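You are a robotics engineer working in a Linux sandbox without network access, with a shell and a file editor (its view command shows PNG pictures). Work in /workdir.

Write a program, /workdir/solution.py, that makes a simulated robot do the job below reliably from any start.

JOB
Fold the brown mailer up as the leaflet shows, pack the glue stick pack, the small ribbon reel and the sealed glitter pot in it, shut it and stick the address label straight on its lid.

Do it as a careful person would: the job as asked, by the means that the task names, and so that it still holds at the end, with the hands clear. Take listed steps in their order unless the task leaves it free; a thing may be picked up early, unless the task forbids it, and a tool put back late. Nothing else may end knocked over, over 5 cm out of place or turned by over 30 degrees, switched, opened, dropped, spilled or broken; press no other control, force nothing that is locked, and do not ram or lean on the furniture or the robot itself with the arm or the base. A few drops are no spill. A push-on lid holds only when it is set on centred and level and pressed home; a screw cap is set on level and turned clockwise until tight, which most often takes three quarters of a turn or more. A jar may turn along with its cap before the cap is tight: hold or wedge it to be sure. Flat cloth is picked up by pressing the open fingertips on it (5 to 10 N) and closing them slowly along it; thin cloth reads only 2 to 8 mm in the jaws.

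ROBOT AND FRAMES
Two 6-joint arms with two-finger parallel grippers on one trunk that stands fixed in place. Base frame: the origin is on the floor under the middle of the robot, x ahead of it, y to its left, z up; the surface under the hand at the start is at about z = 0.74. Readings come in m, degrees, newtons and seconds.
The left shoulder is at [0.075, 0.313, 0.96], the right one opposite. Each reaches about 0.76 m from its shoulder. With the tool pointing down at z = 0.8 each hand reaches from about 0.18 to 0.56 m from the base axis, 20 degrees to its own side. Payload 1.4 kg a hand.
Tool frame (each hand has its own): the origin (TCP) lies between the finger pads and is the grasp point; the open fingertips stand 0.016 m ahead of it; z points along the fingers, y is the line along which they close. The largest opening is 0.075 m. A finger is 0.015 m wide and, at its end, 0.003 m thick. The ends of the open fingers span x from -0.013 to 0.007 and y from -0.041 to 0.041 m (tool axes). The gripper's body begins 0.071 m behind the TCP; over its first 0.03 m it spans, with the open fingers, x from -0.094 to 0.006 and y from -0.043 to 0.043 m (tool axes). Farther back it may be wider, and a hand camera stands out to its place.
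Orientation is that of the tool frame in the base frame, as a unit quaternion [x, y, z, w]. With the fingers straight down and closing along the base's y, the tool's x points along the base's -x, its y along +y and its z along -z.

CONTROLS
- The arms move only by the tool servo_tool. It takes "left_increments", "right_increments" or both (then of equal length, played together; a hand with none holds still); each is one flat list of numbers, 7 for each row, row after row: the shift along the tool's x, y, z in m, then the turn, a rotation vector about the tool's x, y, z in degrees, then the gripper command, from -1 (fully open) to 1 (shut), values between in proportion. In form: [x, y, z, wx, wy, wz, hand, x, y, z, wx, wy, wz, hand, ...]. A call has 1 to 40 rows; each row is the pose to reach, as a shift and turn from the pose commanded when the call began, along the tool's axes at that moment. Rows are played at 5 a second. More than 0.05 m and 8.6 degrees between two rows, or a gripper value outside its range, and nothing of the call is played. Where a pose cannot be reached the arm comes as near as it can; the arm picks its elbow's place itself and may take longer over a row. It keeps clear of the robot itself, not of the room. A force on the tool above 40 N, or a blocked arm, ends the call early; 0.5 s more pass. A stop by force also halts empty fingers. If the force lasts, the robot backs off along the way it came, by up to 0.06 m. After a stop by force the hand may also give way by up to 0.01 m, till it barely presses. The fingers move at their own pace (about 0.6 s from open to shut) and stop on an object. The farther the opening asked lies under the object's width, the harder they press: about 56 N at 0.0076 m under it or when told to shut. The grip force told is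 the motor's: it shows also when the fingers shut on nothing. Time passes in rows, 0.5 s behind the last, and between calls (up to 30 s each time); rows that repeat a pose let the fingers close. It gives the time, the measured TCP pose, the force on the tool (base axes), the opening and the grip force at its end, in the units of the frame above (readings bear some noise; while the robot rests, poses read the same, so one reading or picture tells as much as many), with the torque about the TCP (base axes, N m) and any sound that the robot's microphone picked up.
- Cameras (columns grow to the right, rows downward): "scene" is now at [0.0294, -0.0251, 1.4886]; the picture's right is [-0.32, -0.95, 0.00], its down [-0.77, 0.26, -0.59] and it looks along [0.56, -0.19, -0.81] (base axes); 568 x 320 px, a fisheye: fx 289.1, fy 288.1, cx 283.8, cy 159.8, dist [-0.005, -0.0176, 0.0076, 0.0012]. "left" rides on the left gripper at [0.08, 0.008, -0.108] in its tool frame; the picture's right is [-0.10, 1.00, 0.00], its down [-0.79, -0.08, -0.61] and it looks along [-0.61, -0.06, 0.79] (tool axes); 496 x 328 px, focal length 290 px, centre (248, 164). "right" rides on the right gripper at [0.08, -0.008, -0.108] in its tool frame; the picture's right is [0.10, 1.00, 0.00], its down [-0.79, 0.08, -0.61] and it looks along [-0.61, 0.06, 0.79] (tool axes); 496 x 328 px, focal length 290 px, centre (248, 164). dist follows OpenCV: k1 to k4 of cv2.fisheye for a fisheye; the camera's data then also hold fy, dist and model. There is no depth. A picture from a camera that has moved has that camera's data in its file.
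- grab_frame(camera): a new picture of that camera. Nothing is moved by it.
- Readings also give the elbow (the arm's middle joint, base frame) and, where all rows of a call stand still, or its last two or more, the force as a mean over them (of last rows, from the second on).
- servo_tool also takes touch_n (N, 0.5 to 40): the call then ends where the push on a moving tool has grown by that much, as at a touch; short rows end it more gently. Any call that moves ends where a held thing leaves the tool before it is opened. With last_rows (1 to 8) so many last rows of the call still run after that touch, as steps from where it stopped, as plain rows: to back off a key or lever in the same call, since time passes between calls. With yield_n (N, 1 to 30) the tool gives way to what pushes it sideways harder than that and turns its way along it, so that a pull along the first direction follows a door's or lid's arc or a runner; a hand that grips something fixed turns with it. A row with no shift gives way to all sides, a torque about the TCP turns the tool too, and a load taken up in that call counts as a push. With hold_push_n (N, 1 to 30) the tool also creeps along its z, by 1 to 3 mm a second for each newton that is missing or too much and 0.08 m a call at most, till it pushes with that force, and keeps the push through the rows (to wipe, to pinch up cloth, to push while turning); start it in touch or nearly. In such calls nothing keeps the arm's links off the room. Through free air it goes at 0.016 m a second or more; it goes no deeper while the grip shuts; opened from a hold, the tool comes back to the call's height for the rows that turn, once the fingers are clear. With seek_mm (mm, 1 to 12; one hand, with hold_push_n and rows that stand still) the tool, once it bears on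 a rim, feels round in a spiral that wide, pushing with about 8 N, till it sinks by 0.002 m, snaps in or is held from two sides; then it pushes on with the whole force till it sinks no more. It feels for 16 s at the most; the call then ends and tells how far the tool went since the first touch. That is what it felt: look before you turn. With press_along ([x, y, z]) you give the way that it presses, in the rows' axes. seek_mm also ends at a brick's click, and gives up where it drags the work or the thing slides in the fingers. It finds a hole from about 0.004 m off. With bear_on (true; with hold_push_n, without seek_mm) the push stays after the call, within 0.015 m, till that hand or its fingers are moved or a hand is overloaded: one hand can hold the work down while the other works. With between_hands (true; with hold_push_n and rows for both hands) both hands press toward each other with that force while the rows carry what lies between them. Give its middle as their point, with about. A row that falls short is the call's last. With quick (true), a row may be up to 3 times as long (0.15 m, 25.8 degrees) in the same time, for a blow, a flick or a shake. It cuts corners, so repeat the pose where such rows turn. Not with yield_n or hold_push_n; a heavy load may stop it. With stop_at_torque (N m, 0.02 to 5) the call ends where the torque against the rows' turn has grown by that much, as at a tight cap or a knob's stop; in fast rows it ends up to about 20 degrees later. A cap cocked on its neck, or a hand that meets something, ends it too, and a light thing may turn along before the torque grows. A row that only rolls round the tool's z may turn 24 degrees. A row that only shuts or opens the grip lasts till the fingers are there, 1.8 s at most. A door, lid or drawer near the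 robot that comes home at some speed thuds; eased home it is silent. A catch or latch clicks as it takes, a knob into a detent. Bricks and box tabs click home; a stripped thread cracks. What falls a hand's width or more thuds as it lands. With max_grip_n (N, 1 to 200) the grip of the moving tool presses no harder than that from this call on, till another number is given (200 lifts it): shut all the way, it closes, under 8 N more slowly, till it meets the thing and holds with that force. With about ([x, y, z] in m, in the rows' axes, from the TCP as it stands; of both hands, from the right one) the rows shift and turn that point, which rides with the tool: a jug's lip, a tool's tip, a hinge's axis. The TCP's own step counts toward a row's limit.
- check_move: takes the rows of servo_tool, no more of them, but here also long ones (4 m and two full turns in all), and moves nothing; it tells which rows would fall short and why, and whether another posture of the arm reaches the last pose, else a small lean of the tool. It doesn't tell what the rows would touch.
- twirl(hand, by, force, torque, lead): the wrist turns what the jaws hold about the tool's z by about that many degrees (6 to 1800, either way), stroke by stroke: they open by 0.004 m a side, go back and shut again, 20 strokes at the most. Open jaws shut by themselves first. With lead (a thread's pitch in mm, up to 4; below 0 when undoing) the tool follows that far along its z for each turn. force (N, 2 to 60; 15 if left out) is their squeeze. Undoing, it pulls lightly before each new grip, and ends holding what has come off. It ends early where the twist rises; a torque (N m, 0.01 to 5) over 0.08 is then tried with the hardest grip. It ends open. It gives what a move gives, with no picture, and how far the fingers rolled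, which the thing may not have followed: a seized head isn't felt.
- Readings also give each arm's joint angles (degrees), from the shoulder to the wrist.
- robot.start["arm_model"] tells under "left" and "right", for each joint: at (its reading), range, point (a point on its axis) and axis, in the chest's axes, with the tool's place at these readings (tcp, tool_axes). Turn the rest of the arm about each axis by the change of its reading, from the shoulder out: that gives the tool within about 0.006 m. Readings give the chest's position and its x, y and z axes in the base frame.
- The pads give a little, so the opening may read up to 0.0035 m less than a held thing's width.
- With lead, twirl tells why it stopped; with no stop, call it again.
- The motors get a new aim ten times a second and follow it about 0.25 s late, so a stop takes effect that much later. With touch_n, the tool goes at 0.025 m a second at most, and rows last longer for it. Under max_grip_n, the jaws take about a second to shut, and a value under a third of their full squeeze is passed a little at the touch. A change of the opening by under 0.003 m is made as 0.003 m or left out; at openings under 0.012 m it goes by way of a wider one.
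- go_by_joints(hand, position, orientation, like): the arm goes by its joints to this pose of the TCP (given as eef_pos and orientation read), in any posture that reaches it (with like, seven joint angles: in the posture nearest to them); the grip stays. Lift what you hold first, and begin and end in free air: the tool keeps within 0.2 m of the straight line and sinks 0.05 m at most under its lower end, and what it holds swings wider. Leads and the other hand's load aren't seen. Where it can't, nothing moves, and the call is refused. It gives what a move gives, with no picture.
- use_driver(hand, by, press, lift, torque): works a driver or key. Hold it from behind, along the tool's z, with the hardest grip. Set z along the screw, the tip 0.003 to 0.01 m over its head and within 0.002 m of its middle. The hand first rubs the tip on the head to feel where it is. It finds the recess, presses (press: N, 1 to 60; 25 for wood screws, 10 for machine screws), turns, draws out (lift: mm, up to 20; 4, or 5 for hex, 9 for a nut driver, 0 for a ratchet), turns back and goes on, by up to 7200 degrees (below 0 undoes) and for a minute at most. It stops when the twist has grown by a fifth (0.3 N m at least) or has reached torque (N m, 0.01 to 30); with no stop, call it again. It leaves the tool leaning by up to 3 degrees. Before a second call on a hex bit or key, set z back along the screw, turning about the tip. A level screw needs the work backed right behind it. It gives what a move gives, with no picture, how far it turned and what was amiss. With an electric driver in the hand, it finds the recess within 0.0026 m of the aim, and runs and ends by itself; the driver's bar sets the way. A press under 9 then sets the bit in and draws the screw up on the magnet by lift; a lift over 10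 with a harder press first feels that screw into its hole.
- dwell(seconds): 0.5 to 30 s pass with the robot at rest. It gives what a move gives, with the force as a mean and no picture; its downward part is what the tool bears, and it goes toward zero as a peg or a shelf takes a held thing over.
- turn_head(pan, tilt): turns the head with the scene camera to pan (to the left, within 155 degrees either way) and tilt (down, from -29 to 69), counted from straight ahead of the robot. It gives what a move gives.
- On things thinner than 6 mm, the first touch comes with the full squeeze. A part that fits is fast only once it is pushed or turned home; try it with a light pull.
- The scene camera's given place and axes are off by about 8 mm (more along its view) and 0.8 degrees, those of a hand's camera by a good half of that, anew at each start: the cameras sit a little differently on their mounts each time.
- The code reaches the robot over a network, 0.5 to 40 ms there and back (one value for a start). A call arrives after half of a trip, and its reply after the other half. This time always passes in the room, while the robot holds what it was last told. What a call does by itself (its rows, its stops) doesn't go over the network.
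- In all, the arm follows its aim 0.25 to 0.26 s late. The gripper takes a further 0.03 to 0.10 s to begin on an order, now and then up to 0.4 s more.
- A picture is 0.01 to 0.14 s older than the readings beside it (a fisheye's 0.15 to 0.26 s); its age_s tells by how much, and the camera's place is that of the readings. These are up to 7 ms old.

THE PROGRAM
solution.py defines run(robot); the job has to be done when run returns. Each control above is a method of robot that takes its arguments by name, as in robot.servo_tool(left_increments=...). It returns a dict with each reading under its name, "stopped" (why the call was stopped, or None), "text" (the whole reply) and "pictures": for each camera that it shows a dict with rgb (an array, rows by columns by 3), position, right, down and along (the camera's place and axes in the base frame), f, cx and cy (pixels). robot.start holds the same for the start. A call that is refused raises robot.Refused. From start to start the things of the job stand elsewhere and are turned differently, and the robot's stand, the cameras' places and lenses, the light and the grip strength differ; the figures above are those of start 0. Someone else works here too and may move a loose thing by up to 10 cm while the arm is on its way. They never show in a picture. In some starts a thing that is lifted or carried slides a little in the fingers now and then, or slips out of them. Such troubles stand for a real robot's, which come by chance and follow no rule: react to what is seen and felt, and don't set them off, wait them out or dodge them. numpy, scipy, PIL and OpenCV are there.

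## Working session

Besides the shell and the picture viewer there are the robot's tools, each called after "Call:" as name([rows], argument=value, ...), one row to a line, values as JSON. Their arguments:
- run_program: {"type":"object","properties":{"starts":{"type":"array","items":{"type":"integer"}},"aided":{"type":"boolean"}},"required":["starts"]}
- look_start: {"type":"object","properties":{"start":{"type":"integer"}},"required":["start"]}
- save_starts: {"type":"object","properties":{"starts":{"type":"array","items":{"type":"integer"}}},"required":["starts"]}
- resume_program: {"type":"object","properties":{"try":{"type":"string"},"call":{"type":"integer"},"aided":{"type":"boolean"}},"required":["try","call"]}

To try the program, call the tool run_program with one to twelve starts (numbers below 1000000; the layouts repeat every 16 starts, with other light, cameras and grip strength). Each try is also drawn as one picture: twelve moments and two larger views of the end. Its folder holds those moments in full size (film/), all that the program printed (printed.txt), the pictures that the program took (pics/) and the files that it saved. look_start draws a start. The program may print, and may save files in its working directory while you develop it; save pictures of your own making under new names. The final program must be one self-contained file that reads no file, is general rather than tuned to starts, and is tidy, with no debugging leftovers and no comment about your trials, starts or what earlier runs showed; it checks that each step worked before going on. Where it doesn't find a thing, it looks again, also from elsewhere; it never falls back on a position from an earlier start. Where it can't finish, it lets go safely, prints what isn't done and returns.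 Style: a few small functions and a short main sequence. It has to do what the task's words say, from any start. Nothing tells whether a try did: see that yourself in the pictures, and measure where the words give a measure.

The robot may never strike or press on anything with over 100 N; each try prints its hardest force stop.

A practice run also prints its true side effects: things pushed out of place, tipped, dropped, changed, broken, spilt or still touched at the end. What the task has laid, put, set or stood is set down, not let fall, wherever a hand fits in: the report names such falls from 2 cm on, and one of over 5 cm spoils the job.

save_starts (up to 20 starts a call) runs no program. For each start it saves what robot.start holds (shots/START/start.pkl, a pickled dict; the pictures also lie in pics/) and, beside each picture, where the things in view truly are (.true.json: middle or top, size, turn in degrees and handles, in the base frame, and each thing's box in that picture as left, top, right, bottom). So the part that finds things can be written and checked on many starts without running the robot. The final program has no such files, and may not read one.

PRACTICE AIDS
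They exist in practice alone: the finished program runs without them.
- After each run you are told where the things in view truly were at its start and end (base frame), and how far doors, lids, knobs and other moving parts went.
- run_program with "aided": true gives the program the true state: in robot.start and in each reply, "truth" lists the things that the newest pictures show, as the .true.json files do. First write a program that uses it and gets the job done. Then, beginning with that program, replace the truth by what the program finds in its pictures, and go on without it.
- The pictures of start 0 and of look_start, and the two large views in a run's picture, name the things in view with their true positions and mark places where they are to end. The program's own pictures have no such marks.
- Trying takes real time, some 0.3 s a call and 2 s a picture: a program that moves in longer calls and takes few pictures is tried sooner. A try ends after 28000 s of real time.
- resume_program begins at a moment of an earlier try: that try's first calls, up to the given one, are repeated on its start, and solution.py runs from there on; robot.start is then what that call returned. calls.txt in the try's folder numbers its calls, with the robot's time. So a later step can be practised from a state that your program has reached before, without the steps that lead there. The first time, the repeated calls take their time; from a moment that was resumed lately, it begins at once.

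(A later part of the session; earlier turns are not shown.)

```bash
cd /workdir; cat src/40_vision.py src/45_things.py
```

```text
# ---------------------------------------------------------------- fitting the model to pictures

ARM = {'left': slice(0, 11), 'right': slice(11, 22)}
MOUNT = {'left': slice(22, 28), 'right': slice(28, 34), 'scene': slice(34, 40)}
JITTER, POSE, ANGLES = slice(40, 46), slice(46, 49), slice(49, 49 + len(CREASES))
ARM_SPREAD = [.01, .006, .004, .7, .7, 1, 1, 1, 3, 2, 2]
ARM_DRIFT = [.0005] * 3 + [0, 0, .05, .05, .05, .15, .15, .15]
MOUNT_SPREAD = {'left': [.003] * 3 + [.4] * 3, 'right': [.003] * 3 + [.4] * 3, 'scene': [.006] * 3 + [.6] * 3}
JITTER_SPREAD = {'left': [.001] * 3 + [.25] * 3, 'right': [.001] * 3 + [.25] * 3, 'scene': [.0003] * 3 + [.03] * 3}

View = namedtuple('View', 'name picture poses openings brown light')


def make_view(name, picture, poses, openings):
    rgb = cv2.GaussianBlur(np.float32(picture['rgb']), (0, 0), 0.6)
    return View(name, picture, poses, openings, rgb[..., 0] - rgb[..., 2], rgb.mean(2))


def true_camera(state, view):
    """The camera's true place and axes, and how each entry of the state moves it."""
    place, axes = camera_of(view.picture)
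    twists = np.zeros((len(state), 6))
    if view.name in SIDE:
        tip, R = view.poses[view.name]
        true_tip, true_R, twists[ARM[view.name]] = as_it_is(view.name, state[ARM[view.name]], tip, R)
        place, axes = true_tip + true_R @ R.T @ (place - tip), true_R @ R.T @ axes
    twists[MOUNT[view.name]] = twists[JITTER] = np.vstack([shifts(axes.T), turns(axes.T, place)])
    error = state[MOUNT[view.name]] + state[JITTER]
    return (place + axes @ error[:3], axes @ spin(error[3:])), twists


def behind_arms(state, view, eye, points):
    """Which points an arm hides from the eye."""
    balls = np.vstack([arm_balls(hand, *as_it_is(hand, state[ARM[hand]], *view.poses[hand])[:2], view.openings[hand])
                       for hand in SIDE])
    balls = balls[np.linalg.norm(balls[:, :3] - eye, axis=1) > 0.08]
    rays, centres = points - eye, balls[:, :3] - eye
    along = np.clip(unit(rays) @ centres.T, 0, np.linalg.norm(rays, axis=1)[:, None])
    misses = (centres ** 2).sum(1) + along ** 2 - 2 * along * (unit(rays) @ centres.T)
    return (misses < (balls[:, 3] + 0.003) ** 2).any(1)


Edges = namedtuple('Edges', 'index pixels steps shade J')


def visible_edges(state, view, chosen=slice(None)):
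    """The rim points that should show as edges, with their pixels, a pixel's step outward and their Jacobian.

    Where more card lies beyond an edge, its shade tells whether that should be lighter (1) or darker (-1).
    """
    camera, camera_twists = true_camera(state, view)
    eye, index = camera[0], np.arange(len(RIM_PANEL))[chosen]
    R, t, twists = fold(state[POSE], state[ANGLES])
    faces = R[:, :, 2] * np.sign(((eye - t) * R[:, :, 2]).sum(1) - HALF_CARD)[:, None]
    panel = RIM_PANEL[index]
    out, face = np.einsum('nij,nj->ni', R[panel], RIM_OUT[index]), faces[panel]
    points = np.einsum('nij,nj->ni', R[panel], RIM_POINT[index]) + t[panel] + HALF_CARD * face
    rays, pixel = unit(points - eye), np.linalg.norm(points - eye, axis=1)[:, None] / view.picture['f']
    normal = unit(np.cross(np.cross(face, out), rays))
    normal *= np.sign((normal * out).sum(1))[:, None]
    step = normal * pixel
    shows = (first_hit(R, t, eye, points - 2 * step - 0.0005 * out) == panel) & ((points - eye) @ camera[1][:, 2] > 0.04)
    beyond = first_hit(R, t, eye, points + 2 * step + 0.002 * normal)
    shade = np.where(beyond < 0, 0, np.fix(2.5 * (faces[beyond, 2].clip(0) - face[:, 2].clip(0))).clip(-1, 1))
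    shows &= ((beyond < 0) | (shade != 0)) & ~behind_arms(state, view, eye, points)
    points = points - 2 * HALF_CARD * face * (RIM_CUT[index] & (shade > 0) & ((face * normal).sum(1) < 0))[:, None]
    wrench = np.hstack([normal, np.cross(points, normal)]) / pixel
    J = -wrench @ camera_twists.T
    J[:, POSE.start:] = wrench @ twists.T * np.hstack([np.ones((len(index), 3)), RIM_CARRIED[index]])
    pixels = project(view.picture, camera, points)
    shows &= ((pixels > 3) & (pixels < np.array(view.brown.shape[::-1]) - 4)).all(1)
    steps = project(view.picture, camera, points + step) - pixels
    return Edges(*(column[shows] for column in (index, pixels, steps, shade, J)))


def edge_offsets(view, edges, reach):
    """How many pixels farther out than expected the edges lie; nan where none is within reach."""
    offsets = np.arange(-np.ceil(np.max(reach, initial=1)) - 1, np.ceil(np.max(reach, initial=1)) + 1.1, 0.5)
    spots = edges.pixels[:, None] + offsets[:, None] * edges.steps[:, None]
    inner = edges.shade[:, None] != 0
    profile = np.where(inner, -0.5 * edges.shade[:, None] * sample(view.light, spots), sample(view.brown, spots))
    fall, offsets = np.nan_to_num(profile[:, :-3] - profile[:, 3:]), offsets[:-3] + 0.75
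    least = np.where(inner, 0.06, 0.15) * (np.abs(profile[:, :-3]) + 15)
    peak = (fall[:, 1:-1] >= fall[:, :-2]) & (fall[:, 1:-1] >= fall[:, 2:]) & (fall > least)[:, 1:-1]
    worth = peak * fall[:, 1:-1] * (1 - (offsets[1:-1] / np.reshape(reach, (-1, 1)) / 1.2) ** 2)
    best, rows = worth.argmax(1) + 1, np.arange(len(spots))
    a, b, c = (fall[rows, best + k] for k in (-1, 0, 1))
    return np.where(worth.max(1) > 0, offsets[best] + 0.25 * (a - c) / (a - 2 * b + c - 1e-6), np.nan)


def support(state, view, chosen=slice(None)):
    """For each rim point that should show, how well it lies on an edge (0 to 1)."""
    return np.nan_to_num(np.exp(-(edge_offsets(view, visible_edges(state, view, chosen), 3) / 1.5) ** 2))


def refine(mean, covariance, view, state, narrowings=(1, .7, .5, .35, .2, .1, .05, 0)):
    """One picture's update of a Kalman filter, iterated from this state."""
    prior, spread = np.linalg.inv(covariance), covariance
    for narrowing in narrowings:
        edges = visible_edges(state, view)
        reach = np.clip(2.5 * narrowing * np.sqrt((edges.J @ covariance * edges.J).sum(1)), 3, 40)
        offsets = edge_offsets(view, edges, reach)
        J, reach, offsets = (a[np.isfinite(offsets)] for a in (edges.J, reach, offsets))
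        change = 0 * state
        for _ in range(4):
            weights = 0.4 / (1 + ((offsets - J @ change) * 3 / reach) ** 2) ** 2 * 3 / reach
            spread = np.linalg.inv(prior + J.T * weights @ J)
            change = spread @ (J.T @ (weights * offsets) - prior @ (state - mean))
        state = state + change
    return state, (spread + spread.T) / 2


def scan_crease(state, view, crease, span):
    """The state with this crease at the angle, within the span, that fits the picture best."""
    k, trials = CREASES.index(crease), []
    for change in np.arange(-span, span + 1, 3.):
        trial = state.copy()
        trial[ANGLES.start + k] += change
        fits = support(trial, view, RIM_CARRIED[:, k])
        trials.append(((fits - 0.2).sum() - (change / span) ** 2, trial))
    return max(trials, key=lambda trial: trial[0])[1]


def search_pose(state, view, yaws):
    """The state with the mailer at the place and the yaw where its outline matches the picture best."""
    camera, cell, half = true_camera(state, view)[0], 0.004, 80
    xs, ys = np.arange(-0.12, 0.95, cell), np.arange(-0.7, 0.7, cell)
    table = np.stack(np.broadcast_arrays(xs[:, None], ys, TABLE), -1)
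    brown = np.nan_to_num(sample(view.brown / (view.light + 20), project(view.picture, camera, table)))
    brown = np.float32(np.clip(brown - np.median(brown[100:200, 100:250]).clip(max=0.05), 0, 0.2))
    trials = []
    for yaw in yaws:
        R, t, _ = fold([*state[POSE][:2], yaw], state[ANGLES])
        shape = np.zeros((2 * half + 1,) * 2, np.uint8)
        for panel, Q, shift in zip(PANELS.values(), R, t):
            rays = panel.outline @ Q.T + shift - camera[0]
            flat = camera[0][:2] + rays[:, :2] * (TABLE - camera[0][2]) / rays[:, 2:] - state[POSE][:2]
            cv2.fillPoly(shape, [np.int32(np.round(flat[:, ::-1] / cell + half))], 1)
        inside, around = shape - cv2.erode(shape, np.ones((7, 7))), cv2.dilate(shape, np.ones((7, 7))) - shape
        match = cv2.matchTemplate(brown, np.float32(inside / inside.sum() - around / around.sum()), cv2.TM_CCORR)
        i, j = np.unravel_index(match.argmax(), match.shape)
        trials.append((match[i, j], xs[i + half], ys[j + half], yaw))
    state = state.copy()
    state[POSE] = max(trials)[1:]
    return state


def fingertip_pixels(light, expected):
    """Where the dark fingertips end near the expected pixels; nan if that isn't clear."""
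    found = []
    for x, y in np.int32(expected):
        window = cv2.resize(light[y - 26:y + 34, x - 30:x + 30], None, fx=4, fy=4)
        labels = cv2.connectedComponents(np.uint8(window < (np.percentile(window[-30:], 15) + np.median(window[:24])) / 2))[1]
        ys, xs = np.nonzero(labels == np.bincount(labels[-1], minlength=2)[1:].argmax() + 1)
        top = ys.min(initial=len(labels))
        found.append([xs[ys < top + 6].mean() / 4 + x - 30.4, top / 4 + y - 26.5] if 0 < top < 210 else [np.nan] * 2)
    return np.array(found)


class Estimate:
    """All that is known of the arms' errors, the cameras' mounts and the mailer."""

    def __init__(self):
        spread = np.r_[ARM_SPREAD, ARM_SPREAD, *MOUNT_SPREAD.values(), np.ones(9), [0.5] * len(CREASES)]
        self.state, self.covariance = np.zeros(len(spread)), np.diag(spread ** 2)

    @property
    def pose(self):
        return self.state[POSE].copy()

    def angle(self, crease):
        return self.state[ANGLES][CREASES.index(crease)]

    def spread(self, crease):
        return np.sqrt(self.covariance.diagonal()[ANGLES][CREASES.index(crease)])

    def doubt(self, entries, spread):
        self.covariance[entries, entries] += np.diag(np.square(spread))

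    def reset(self, entries, values, spread):
        self.state[entries] = values
        self.covariance[entries, :] = self.covariance[:, entries] = 0
        self.doubt(entries, spread)

    def expect(self, crease, angle, spread=10):
        k = ANGLES.start + CREASES.index(crease)
        self.reset(slice(k, k + 1), angle, [spread])

    def take_in(self, view):
        """Fit the model to a picture. Tells whether it fitted; if not, the estimate stays as it was."""
        self.reset(JITTER, 0, JITTER_SPREAD[view.name])
        if view.name in SIDE:
            self.doubt(ARM[view.name], ARM_DRIFT)
        state, covariance = refine(self.state, self.covariance, view, self.state)
        doubtful = [crease for crease in CREASES if self.spread(crease) > 5]
        for crease in doubtful:
            state = scan_crease(state, view, crease, 3 * round(self.spread(crease)))
        if doubtful:
            state, covariance = refine(self.state, self.covariance, view, state, (.1, .05, 0, 0))
        fits = support(state, view)
        if len(fits) < 20 or fits.mean() < 0.5:
            return False
        self.state, self.covariance = state, covariance
        return True

    def measure(self, views, creases):
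        """Set these creases, one after the other, to the angles at which their panels fit the pictures best."""
        states = []
        for view in views:
            self.reset(JITTER, 0, JITTER_SPREAD[view.name])
            states.append(refine(self.state, self.covariance, view, self.state)[0])
        order, angles = [CREASES.index(crease) for crease in creases], np.arange(-60, 115, 3.)
        for n, k in enumerate(order):
            chosen, scores = RIM_CARRIED[:, k] & ~RIM_CARRIED[:, [j for j in order[n + 1:] if carries(CREASES[k], CREASES[j])]].any(1), []
            for angle in angles:
                for state in states:
                    state[ANGLES.start + k] = angle
                scores.append(sum((support(state, view, chosen) - 0.3).sum() for state, view in zip(states, views)))
            best = angles[np.argmax(scores - 3 * np.tanh(np.abs(angles - self.angle(CREASES[k])) / 30))]
            self.expect(CREASES[k], best, 3)
            for state in states:
                state[ANGLES.start + k] = best

    def take_in_fingertips(self, views):
        """Tie a hand's camera to its fingertips, from pictures with one opening and changing backgrounds."""
        view = views[-1]
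        camera, twists = true_camera(self.state, view)
        tip, R, _ = as_it_is(view.name, self.state[ARM[view.name]], *view.poses[view.name])
        points = np.array([tip + R @ [0.005, s * (view.openings[view.name] / 2 + 0.0015), 0] for s in (-1, 1)])
        expected = project(view.picture, camera, points)
        missed = (fingertip_pixels(np.percentile([v.light for v in views], 75, axis=0), expected) - expected).ravel()
        J = np.zeros((4, len(self.state)))
        for k in range(len(self.state))[MOUNT[view.name]]:
            moved = points - 1e-3 * (twists[k, :3] + np.cross(twists[k, 3:], points))
            J[:, k] = 1e3 * (project(view.picture, camera, moved) - expected).ravel()
        J, missed = J[np.isfinite(missed)], missed[np.isfinite(missed)]
        gain = self.covariance @ J.T @ np.linalg.inv(J @ self.covariance @ J.T + np.eye(len(J)))
        self.state, self.covariance = self.state + gain @ missed, self.covariance - gain @ J @ self.covariance


# ---------------------------------------------------------------- finding the items and the label

# The tint tells the thing's own colour by the logarithms of red to green and of green to blue; the share is
# how much of the thing shows it at least, the rest being white. The spread is that of its height and its turns.
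Thing = namedtuple('Thing', 'name corners tint share spread')
Sight = namedtuple('Sight', 'centre yaw fit')


def block(*size):
    return np.array([(x, y, z) for x in (-1, 1) for y in (-1, 1) for z in (-1, 1)]) * size / 2


def drum(diameter, height):
    return np.array([(cosd(a), sind(a), z) for a in range(0, 360, 12) for z in (-1, 1)]) * [diameter, diameter, height] / 2


PACK = Thing('glue stick pack', block(0.028, 0.104, 0.018), lambda warm, yellow: (warm < -0.3) & (yellow < 0.35), 0.6, (0.004, 20, 4, 40))
REEL = Thing('ribbon reel', drum(0.053, 0.022), lambda warm, yellow: warm > 0.48, 0, (0.004, 1, 15, 15))
POT = Thing('glitter pot', drum(0.039, 0.025), lambda warm, yellow: (warm < 0) & (yellow > 0.35), 0.08, (0.004, 1, 15, 15))
LABEL = Thing('label', block(0.05, 0.075, 0), lambda warm, yellow: warm == np.inf, 0, (0.002, 20, 2, 2))


def white_masks(red, blue):
    """Guesses at what is white: all above some brightness, or the small pale patches that edges enclose."""
    for drop in np.arange(0.08, 1.3, 0.06):
        yield blue > blue.max() - drop
    slope = np.linalg.norm(np.gradient(cv2.GaussianBlur(np.dstack([red, blue]), (0, 0), 0.8), axis=(0, 1)), axis=(0, 3))
    pale = (red - blue < 0.35) & (blue > np.percentile(blue, 90) - 0.6)
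    for least in 0.02, 0.03, 0.045, 0.07:
        _, patches, stats, _ = cv2.connectedComponentsWithStats(np.uint8(slope < least), connectivity=4)
        small = (stats[:, cv2.CC_STAT_AREA] > 80) & (stats[:, cv2.CC_STAT_AREA] < 5000)
        yield cv2.dilate(np.uint8(small[patches] & pale & (slope < least)), np.ones((5, 5))) > 0


def outlines(view, camera, thing, near, reach):
    """The convex outlines of blobs in the thing's colours, as they would lie on a level plane round a point."""
    corner, kernel = near[:2] - reach, np.ones((9, 9))
    cells = np.stack(np.meshgrid(*[np.arange(0, 2 * reach, 0.001)] * 2), -1) + corner
    pixels = np.float32(project(view.picture, camera, np.dstack([cells, np.full(cells.shape[:2], near[2])])))
    red, green, blue = cv2.split(np.log(cv2.remap(np.float32(view.picture['rgb']), pixels, None, cv2.INTER_LINEAR) + 8))
    tinted = cv2.morphologyEx(np.uint8(thing.tint(red - green, green - blue)), cv2.MORPH_OPEN, np.ones((3, 3)))
    for white in white_masks(red, blue) if thing.share < 0.5 else [False]:
        mask = cv2.morphologyEx(cv2.morphologyEx(tinted | white, cv2.MORPH_CLOSE, kernel), cv2.MORPH_OPEN, kernel)
        for blob in cv2.findContours(mask, cv2.RETR_LIST, cv2.CHAIN_APPROX_SIMPLE)[0]:
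            (x, y, w, h), hull, area = cv2.boundingRect(blob), cv2.convexHull(blob), -cv2.contourArea(blob, True)
            if area > 0.75 * cv2.contourArea(hull) and tinted[y:y + h, x:x + w].sum() >= thing.share * area:
                yield np.float32(hull[:, 0] / 1000 + corner)


def shadow(points, eye, height):
    """The convex outline that these points cover, seen from the eye, on a plane at this height."""
    flat = eye[:2] + (points - eye)[:, :2] * (height - eye[2]) / (points - eye)[:, 2:]
    return flat[cv2.convexHull(np.float32(flat), returnPoints=False)[:, 0]]


def beyond(hull, points):
    out = unit(np.roll(hull, -1, 0) - hull) @ [[0, -1], [1, 0]]
    return (points @ out.T - (hull * out).sum(1)).max(1)


def fit_outline(thing, outline, eye, height, tilt):
    """The pose in which the thing would show this outline, and how well it does (0 to 1)."""
    middle, size, angle = cv2.minAreaRect(outline)
    start, ring = np.r_[middle, height, (angle + 90 * (size[0] > size[1])) % 180 - 180, tilt, 0], np.vstack([outline, outline[:1]])
    run = np.r_[0, np.cumsum(np.linalg.norm(np.diff(ring, axis=0), axis=1))]
    points, spread = between(np.linspace(0, run[-1], 48), run, ring).T, np.r_[0.02, 0.02, thing.spread]

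    def hull(change):
        pose = start + change * spread
        return shadow(pose[:3] + Rotation.from_euler('ZXY', pose[3:], degrees=True).apply(thing.corners), eye, height)

    best = least_squares(lambda change: np.r_[np.arcsinh(beyond(hull(change), points) / 0.002), change], np.zeros(6), max_nfev=20)
    areas = [cv2.contourArea(np.float32(shape)) for shape in (outline, hull(best.x))]
    pose = start + best.x * spread
    return Sight(pose[:3], pose[3], min(areas) / max(areas) - best.cost / 60)


def sight(state, view, thing, near, reach, tilt=0):
    """Where the picture shows the thing, within reach of a point and at about its height; None if nowhere."""
    camera, (width, length, _) = true_camera(state, view)[0], np.ptp(thing.corners, axis=0)
    sights = [fit_outline(thing, outline, camera[0], near[2], tilt) for outline in outlines(view, camera, thing, near, reach)
              if 0.55 < cv2.contourArea(outline) / width / length < 2.5 and 0.8 < max(cv2.minAreaRect(outline)[1]) / length < 2.2]
    return max((seen for seen in sights if seen.fit > 0.5), key=lambda seen: seen.fit, default=None)
```

```bash
cd /workdir; cat src/50_rig.py src/60_shift.py
```

```text
# ---------------------------------------------------------------- moving and looking

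OPEN = 0.075
FRICTION = np.array([.2, .25, .25, .2, .3, .2])  # degrees by which each joint trails its command
FLEX = 0.00025                                   # metres per newton by which the links bend, unseen by the readings
Way = namedtuple('Way', 'tip R opening force step', defaults=(0., np.zeros(3), 0.04))


def raised(way, height):
    return Way(way.tip + height * Z, way.R, way.opening)


def backed(way, distance):
    return Way(way.tip - distance * way.R[:, 2], way.R, way.opening)


def touching(point, R, toward=-Z, force=0 * Z, step=0.015):
    """The way that puts the shut fingers' foremost corner, toward a direction, on this point."""
    x, y, _ = np.tanh(R.T @ toward / 0.1)
    return Way(point - R @ [0.0075 * x - 0.0025, 0.003 * y, 0], R, 0., force, step)


def leg(hand, start, end, count):
    """Poses from one set of joint angles to another, with the fingertips on a straight line if that is in reach."""
    poses = [forward(hand, q)[:2] for q in np.linspace(start, end, count + 1)]
    straight = [(tip, R) for tip, (_, R) in zip(np.linspace(poses[0][0], poses[-1][0], count + 1), poses)]
    return straight if all(joints(hand, *pose)[1] > 1 for pose in straight[1:-1]) else poses


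def too_far(poses, step):
    return any(np.linalg.norm(b[0] - a[0]) > step or np.linalg.norm(spin_between(a[1], b[1])) > 8 for a, b in zip(poses, poses[1:]))


class Rig:
    """The robot, moved in true coordinates, and what its pictures have told."""

    def __init__(self, robot):
        self.robot, self.reply, self.known, self.clicks, self.head = robot, robot.start, Estimate(), 0, (0, 0)
        self.lag = {hand: np.zeros(6) for hand in SIDE}
        self.aim = {hand: joints(hand, *self.read(hand))[0] for hand in SIDE}
        self.opening, self.room = {hand: OPEN for hand in SIDE}, None

    def read(self, hand):
        R = Rotation.from_quat(self.reply[f'{hand}_orientation']).as_matrix()
        return np.array(self.reply[f'{hand}_eef_pos']) + TIP * R[:, 2], R

    def pose(self, hand):
        return as_it_is(hand, self.known.state[ARM[hand]], *self.read(hand))[:2]

    def width(self, hand):
        return self.reply[f'{hand}_grip_width']

    def command(self, hand, way):
        """The joint angles for a way, and the degrees left to the joints or the millimetres left to the stand."""
        q, margin = command_for(hand, self.known.state[ARM[hand]], way.tip + FLEX * way.force, way.R, way.force)
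        return q, min(margin, 1000 * gap_to_stand(hand, *forward(hand, q)[:2], way.opening) - 6)

    def adapted(self, hand, way):
        """The way with the tool turned a little, if it has to be, till it is in reach."""
        for _ in range(9):
            if self.command(hand, way)[1] > 1:
                return way
            way = max((way._replace(R=spin(2 * axis) @ way.R) for axis in DIRECTIONS), key=lambda way: self.command(hand, way)[1])
        raise Trouble('a pose is out of reach')

    def reaches(self, hand, ways, margin=3):
        return all(self.command(hand, way)[1] > margin for way in ways)

    def ease(self, hand, ways):
        return min(20, *(self.command(hand, way)[1] for way in ways))

    def settle(self, *hands):
        """Take the commanded pose from the readings, of hands that rest in free air."""
        for hand in hands:
            self.aim[hand] = joints(hand, *self.read(hand))[0] + self.lag[hand]

    def move(self, paths, **options):
        """Take one hand or both through equally many ways."""
        paths = {hand: [self.adapted(hand, way) for way in ways] for hand, ways in paths.items()}
        rows = {hand: [(*forward(hand, self.aim[hand])[:2], None)] for hand in paths}
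        for ways in zip(*paths.values()):
            legs = {}
            for hand, way in zip(paths, ways):
                q = self.command(hand, way)[0]
                self.lag[hand] = np.clip(q - self.aim[hand] + 2 * self.lag[hand], -FRICTION, FRICTION)
                legs[hand], self.aim[hand] = (self.aim[hand], q + self.lag[hand]), q + self.lag[hand]
            count = 1
            while any(too_far(leg(hand, *legs[hand], count), way.step) for hand, way in zip(paths, ways)):
                count += 1
            for hand, way in zip(paths, ways):
                rows[hand] += [(*pose, way.opening) for pose in leg(hand, *legs[hand], count)[1:]]
        for first in range(0, max(map(len, rows.values())) - 1, 40):
            self.play({hand: rows[hand][first:first + 41] for hand in paths}, options)

    def play(self, rows, options):
        increments = {}
        for hand, ((tip0, R0, _), *rest) in rows.items():
            increments[f'{hand}_increments'] = [
                float(value) for tip, R, opening in rest for value in
                (*(R0.T @ (tip - TIP * R[:, 2] - tip0) + TIP * Z), *spin_between(R0, R), 1 - 2 * opening / OPEN)]
        try:
            self.reply = self.robot.servo_tool(**increments, **options)
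        except self.robot.Refused as refusal:
            self.settle(*rows)
            raise Trouble(f'a move was refused: {refusal}')
        self.clicks += 'click' in self.reply['text']
        self.opening.update({hand: poses[-1][2] for hand, poses in rows.items()})
        if self.reply['stopped'] or 'out of reach' in self.reply['text']:
            self.lag = {hand: np.zeros(6) for hand in SIDE}
            self.settle(*SIDE)
            why = self.reply['stopped'] or 'out of reach'
            raise (Slip if 'left the tool' in why else Trouble)(f'a move ended early: {why}')

    def arrive(self, paths):
        """A move that ends in free air."""
        self.move(paths)
        self.settle(*paths)

    def grip(self, hand, opening, **options):
        """Open or shut the jaws where they are. Tells how far they stay apart."""
        pose = forward(hand, self.aim[hand])[:2]
        self.play({hand: [(*pose, opening)] * 2}, options)
        return self.width(hand)

    def wait(self, seconds):
        self.reply = self.robot.dwell(seconds=seconds)

    def turn_head(self, pan, tilt):
        if np.abs(np.subtract(self.head, (pan, tilt))).max() > 1:
            self.reply, self.head = self.robot.turn_head(pan=float(pan), tilt=float(tilt)), (pan, tilt)
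            self.wait(0.5)

    def view(self, camera):
        self.reply = {**self.reply, **self.robot.grab_frame(camera=camera)}
        return make_view(camera, self.reply['pictures'][camera], {hand: self.read(hand) for hand in SIDE},
                         {hand: self.width(hand) for hand in SIDE})

    def look(self, camera):
        return self.known.take_in(self.view(camera))

    def glance(self, hand):
        """Check a hand's place against the mailer from close by."""
        self.known.doubt(POSE, (0.002, 0.002, 1))
        self.look(hand)

    def spot(self, camera, thing, near, reach, tilt=0):
        return sight(self.known.state, self.view(camera), thing, np.asarray(near), reach, tilt)

    def mailer(self, hand='right'):
        return Place(self.known.pose, -SIDE[hand])


class Place:
    """The mailer's axes on the table; with u mirrored, the left hand can do as the right one does."""

    def __init__(self, pose, mirror=1):
        self.origin, self.axes = np.array([*pose[:2], TABLE]), spin(pose[2] * Z) * [mirror, 1, 1]
        self.u, self.v = self.axes.T[:2]

    def at(self, u, v, w=0.):
        return self.origin + self.axes @ [u, v, w]

    def tool(self, lean_u, lean_v, camera):
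        """A tool that leans toward +u and +v, with its camera toward a bearing counted from u."""
        return frame(-self.axes @ np.r_[np.tan(np.radians([lean_u, lean_v])), 1], self.axes @ [cosd(camera), sind(camera), 0])


def between(x, xs, rows):
    """Rows of numbers, given at the places xs, interpolated at x."""
    return np.array([np.interp(x, xs, column) for column in np.transpose(rows)])


def leaning(heading, lean, tilt=0):
    """A tool that leans toward its camera, which points to this heading, and is tilted about that direction."""
    return spin(heading * Z) @ spin(tilt * X) @ Place([0, 0, 0]).tool(lean, 0, 0)


def from_shoulder(hand, point, lean, sideways=0, roll=0):
    """A tool at this point that leans toward its shoulder and sideways; at no roll its camera is on the shoulder's side."""
    back = shoulder(hand) - point
    return Place([0, 0, np.degrees(np.arctan2(back[1], back[0]))]).tool(lean, sideways * SIDE[hand], roll * SIDE[hand])


def come_down(rig, ways, height=0.09):
    """Bring hands to just above these ways."""
    rig.arrive({hand: [raised(way, height), raised(way, 0.012)] for hand, way in ways.items()})


def press(rig, hand, way, newtons):
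    pressing = way._replace(force=-newtons * Z, step=0.012)
    rig.move({hand: [way._replace(step=0.004), pressing]})
    return pressing


def insist(rig, hand, ways, hold=None):
    """Go through these ways even if card that gives way between the jaws is taken for a slip."""
    for way in ways:
        paths = {hand: [way]}
        for _ in range(3):
            try:
                rig.move(paths)
                break
            except Slip:
                paths.update({OTHER[hand]: [hold]} if hold else {})


def let_go(rig, ways, height=0.09):
    rig.arrive({hand: [way._replace(force=0 * Z, step=0.02), raised(way, height)] for hand, way in ways.items()})


def park(rig, *hands, wide=False):
    """Lift these hands and take them to their own sides, where their cameras see the mailer, or far out of the way."""
    paths = {}
    for hand in hands:
        if wide:
            spot = np.array([0.22, 0.52 * SIDE[hand], 0.95])
            R = from_shoulder(hand, spot, 0, 0, 45)
        else:
            spot = np.array([0.27, np.clip(rig.known.pose[1], -0.1, 0.03) + 0.23 * SIDE[hand], 0.99])
            R = leaning(125 * SIDE[hand], 35)
        tip, now = rig.pose(hand)
        lifted, parked = Way(tip + max(0, 0.87 - tip[2]) * Z, now, rig.opening[hand]), Way(spot, R, rig.opening[hand])
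        paths[hand] = [lifted if rig.reaches(hand, [lifted]) else parked, parked, parked._replace(opening=0.)]
    rig.arrive(paths)


def retreat(rig):
    """Let go of any card, and draw the hands back along their fingers."""
    for hand in SIDE:
        tip, R = rig.pose(hand)
        here = Way(tip, R, 0.02 if 0.001 < rig.width(hand) < 0.012 else rig.opening[hand], step=0.02)
        if tip[2] < 0.94:
            away = [way for way in (backed(here, 0.08), raised(here, 0.06), backed(here, 0.03)) if rig.reaches(hand, [way])]
            rig.arrive({hand: [here] * rig.reaches(hand, [here]) + away[:1]})


def find_mailer(rig, yaws):
    """Search the table for the mailer, turned to one of these yaws."""
    for pan, tilt in (0, 62), (-12, 58), (12, 58):
        rig.turn_head(pan, tilt)
        view = rig.view('scene')
        for _ in range(2):
            rig.known.reset(POSE, search_pose(rig.known.state, view, yaws)[POSE], (0.008, 0.008, 3))
        if rig.known.take_in(view):
            return view
    raise Trouble('the mailer is not to be seen')


def locate(rig):
    """Fit the mailer anew in the scene camera's picture; search for it if it has been moved."""
    rig.turn_head(0, 62)
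    rig.known.doubt(POSE, (0.006, 0.006, 3))
    if not rig.look('scene'):
        park(rig, *SIDE, wide=True)
        find_mailer(rig, rig.known.pose[2] + np.arange(-60, 61, 5))
    return rig.mailer()


def survey(rig, creases):
    """Measure these creases and the mailer's pose with all three cameras."""
    park(rig, *SIDE)
    rig.turn_head(0, 62)
    views = [rig.view(camera) for camera in ('scene', *SIDE)]
    rig.known.doubt(POSE, (0.006, 0.006, 3))
    rig.known.measure(views, creases)
    if sum(rig.known.take_in(view) for view in views) < 2:
        locate(rig)


def viewing_way(rig, hand, target, lean, sideways, roll):
    """A way from which the hand's camera sees the target, drawn toward the shoulder till it is in reach."""
    for nearer in np.arange(0, 0.3, 0.02):
        point = target + nearer * unit((shoulder(hand) - target) * [1, 1, 0])
        R = from_shoulder(hand, point, lean, sideways, roll)
        ray = R @ unit(np.array([-0.35, 0, 1]))
        way = Way(point + 0.1 * Z - 0.06 * ray * [1, 1, 0] / max(0.5, -ray[2]), R, OPEN)
        if rig.reaches(hand, [way], 8):
            return way
    raise Trouble('the mailer is out of reach')


def calibrate(rig, hand):
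    """Learn the arm's errors from pictures of the flat blank in several postures."""
    views = []
    for posture in (10, 0, 0), (30, 0, 95), (20, 30, 60), (20, -25, -60), (35, 0, -95):
        rig.arrive({hand: [viewing_way(rig, hand, rig.mailer().at(0, 0.04), *posture)]})
        views.append(rig.view(hand))
        if not rig.known.take_in(views[-1]):
            park(rig, hand)
            locate(rig)
    rig.known.take_in_fingertips(views)
    park(rig, hand)


# ---------------------------------------------------------------- sliding the blank about

class Room:
    """Where the table is free, from a picture of it with the flat blank."""
    CELL, CORNER = 0.004, np.array([0.1, -0.6])

    def __init__(self, state, view):
        cells = np.stack(np.meshgrid(np.arange(190), np.arange(300), indexing='ij'), -1) * self.CELL + self.CORNER
        table, camera, mailer = np.dstack([cells, np.full(cells.shape[:2], TABLE)]), true_camera(state, view)[0], Place(state[POSE])
        pixels = project(view.picture, camera, table)
        light = np.log(np.nan_to_num(sample(view.light, pixels)) + 10)
        tint = np.nan_to_num(sample(view.brown / (view.light + 10), pixels))
        hidden = cv2.dilate(np.uint8(panel_at((table - mailer.origin) @ mailer.axes) >= 0), np.ones((7, 7))) > 0
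        hidden |= behind_arms(state, view, camera[0], table.reshape(-1, 3)).reshape(hidden.shape)
        middle = ~hidden & (np.linalg.norm(cells - [0.45, -0.05], axis=2) < 0.25)
        plain = (np.abs(tint - np.median(tint[middle])) < 0.1) & (np.abs(light - np.median(light[middle])) < 0.5)
        plain &= np.hypot(*np.gradient(cv2.GaussianBlur(light, (0, 0), 0.7))) < 0.05
        on_table = (plain & ~hidden)[:, 75:225].sum(1) > 0.4 * (~hidden)[:, 75:225].sum(1)
        first = min(60, np.convolve(on_table, np.ones(6), 'valid').argmax())
        taken = ~plain & ~hidden
        taken[:first + 4] = False
        taken = cv2.morphologyEx(np.uint8(taken), cv2.MORPH_OPEN, np.ones((2, 2)))
        self.edge = self.CORNER[0] + first * self.CELL
        self.distance = (cv2.distanceTransform(1 - taken, cv2.DIST_L2, 5) - cv2.distanceTransform(taken, cv2.DIST_L2, 5)) * self.CELL

    def clearance(self, points):
        cell = np.int32(np.clip((points[..., :2] - self.CORNER) / self.CELL + 0.5, 0, np.array(self.distance.shape) - 1))
        return self.distance[cell[..., 0], cell[..., 1]]

    def gap(self, balls):
        """How far these balls stay from what stands about: the label's feeder on the right, low things on the left."""
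        above = balls[:, 2] - TABLE - np.where(balls[:, 1] < 0, 0.078, 0.04)
        return (np.hypot(np.maximum(0, self.clearance(balls)), np.maximum(0, above)) - balls[:, 3]).min()

    def place_for(self, outline, wish, nearest):
        """The pose like the one wished, and no nearer than an x, at which these points (u, v) are clear of other things."""
        places = np.array([(x, y) for x in np.arange(max(nearest, self.edge + 0.07), 0.45, 0.005) for y in np.arange(-0.16, 0.08, 0.005)])
        lack = np.maximum(0, 0.02 - self.clearance(places[:, None] + outline @ spin(wish[2] * Z)[:2, :2].T))
        return np.r_[places[np.argmin(np.linalg.norm(places - wish[:2], axis=1) + 20 * lack.mean(1) + 5 * lack.max(1))], wish[2]]


OUTER = np.flatnonzero(np.all([panel_at(RIM_POINT + 0.02 * RIM_OUT @ spin(a * Z)) < 0 for a in (-50, 0, 50)], axis=0))
CENTRE = np.r_[np.argwhere(PANEL_MAP >= 0).mean(0)[::-1] / 1000 - 0.3, 0]
DRAG_RADIUS = 0.115  # the mean distance of the blank's friction from its centre


def followed(poses, changes):
    """Poses, or points, after changes that are given in the poses' own axes."""
    shift = (changes[..., 0] + 1j * changes[..., 1]) * np.exp(1j * np.radians(poses[..., 2]))
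    return poses + np.stack(np.broadcast_arrays(shift.real, shift.imag, changes[..., 2]), -1)


def strokes():
    """Pushes on the rim of the flat blank: the changes of its pose and the fingertip's path, in its axes at the outset."""
    changes, paths = [], []
    for k in OUTER[::3]:
        for push in -RIM_OUT[k] @ np.array([spin(a * Z) for a in (-10, 0, 10)]):
            lever = np.cross(RIM_POINT[k] - CENTRE, push)[2] + 1e-6
            pole = CENTRE + np.cross(Z, push) * DRAG_RADIUS ** 2 / lever
            reach = np.linalg.norm(RIM_POINT[k] - pole) * np.sign(lever)
            for length in (length for length in (0.025, 0.05, 0.08, 0.12, 0.17, 0.23) if length < 0.09 + abs(lever)):
                changes.append(followed(pole + np.outer(np.linspace(0, np.degrees(length / reach), 7), Z), -pole))
                point = RIM_POINT[k] * [1, 1, 0]
                paths.append(np.vstack([point + 0.014 * RIM_OUT[k], followed(changes[-1], point + 0.004 * RIM_OUT[k])]))
    return np.array(changes), np.array(paths)


def misses(poses, goal):
    """How far poses are from the goal, with a degree of yaw counted as 1.5 mm."""
    return np.hypot(np.linalg.norm((followed(poses, CENTRE) - followed(goal, CENTRE))[..., :2], axis=-1), 0.0015 * wrap(poses[..., 2] - goal[2]))


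def lean_for(hand, tips):
    """How far a tool has to lean to reach these points of the table."""
    return np.interp(np.linalg.norm(tips[..., :2] - shoulder(hand)[:2], axis=-1), (0.43, 0.6, 0.62), (0, 40, 90))


def stroke_costs(room, pose, changes, paths):
    """What speaks against each stroke: other things in the way, the table's edge, and a leaning finger that would dig in."""
    rims, tips = followed(followed(pose, changes[:, ::2, None]), RIM_POINT[OUTER[::3]] * [1, 1, 0]), followed(pose, paths)[..., :2]
    clear = np.minimum(room.clearance(rims), rims[..., 0] - STAND[0]).min(2)
    pushes, awkward = unit(np.gradient(tips, axis=1)), []
    for hand in SIDE:
        lean = lean_for(hand, tips).max(1)
        awkward.append((lean > 40) | (sind(lean) * (pushes * unit(tips - shoulder(hand)[:2])).sum(2).max(1) > 0.3))
    barred = np.all(awkward, axis=0) | (room.clearance(tips).min(1) < 0.035) | (tips[..., 0].min(1) < max(room.edge + 0.02, 0.25))
    return barred + 10 * np.maximum(0, np.minimum(0.01, clear[:, 0]) - clear.min(1))


def stroke_ways(rig, path):
    """A hand and its ways along this path on the table; None if neither can follow it."""
    tips = followed(rig.known.pose, path) * [1, 1, 0] + TABLE * Z
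    for hand in sorted(SIDE, key=lambda hand: lean_for(hand, tips).max()):
        for roll in 90, -90:
            ways = [touching(tip, from_shoulder(hand, tip, min(40, lean_for(hand, tips).max()), 0, roll), force=1.8 * push - 1.5 * Z, step=0.006)
                    for tip, push in zip(tips, unit(np.gradient(tips, axis=0)))]
            if (all(way.R[:, 2] @ (way.force * [1, 1, 0]) < 0.6 and rig.room.gap(hand_balls(*way[:3])[2:]) > 0.008 for way in ways)
                    and rig.reaches(hand, [raised(ways[0], 0.03), ways[0], ways[4], ways[-1], raised(ways[-1], 0.03)])):
                return hand, ways


def best_stroke(rig, goal, changes, paths):
    """The hand and the ways for the best first of two strokes toward the goal, and the pose after it."""
    ends, costs = followed(rig.known.pose, changes[:, -1]), stroke_costs(rig.room, rig.known.pose, changes, paths)
    tried, plans = [], []
    for k in np.argsort(costs + misses(ends, goal)):
        if len(plans) < 16 and costs[k] < 1 and all(misses(end, ends[k]) > 0.2 * misses(rig.known.pose, ends[k]) + 0.005 for end in tried):
            plan = stroke_ways(rig, paths[k])
            if plan:
                later = misses(followed(ends[k], changes[::3, -1]), goal) + stroke_costs(rig.room, ends[k], changes[::3], paths[::3])
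                plans.append((costs[k] + 0.3 * misses(ends[k], goal) + min(misses(ends[k], goal), later.min() + 0.01), *plan, ends[k]))
                tried.append(ends[k])
    if not plans:
        raise Trouble('the blank is out of reach')
    return min(plans, key=lambda plan: plan[0])[1:]


def turn_flat_blank(rig, goal):
    """Push the blank by its rim till it lies near the goal."""
    pushes = strokes()
    for count in range(12):
        if misses(rig.known.pose, goal) < 0.018 + 0.002 * count:
            return
        hand, ways, end = best_stroke(rig, goal, *pushes)
        come_down(rig, {hand: ways[0]})
        rig.move({hand: [raised(ways[0], -0.003)._replace(step=0.004)]})
        floor = (rig.pose(hand)[0] - ways[0].tip) * Z
        rig.known.reset(POSE, end, (0.01, 0.01, 5))
        rig.move({hand: [way._replace(tip=way.tip + floor) for way in ways]})
        let_go(rig, {hand: ways[-1]}, 0.06)
        park(rig, hand)
        locate(rig)
    raise Trouble('the blank could not be turned')
```

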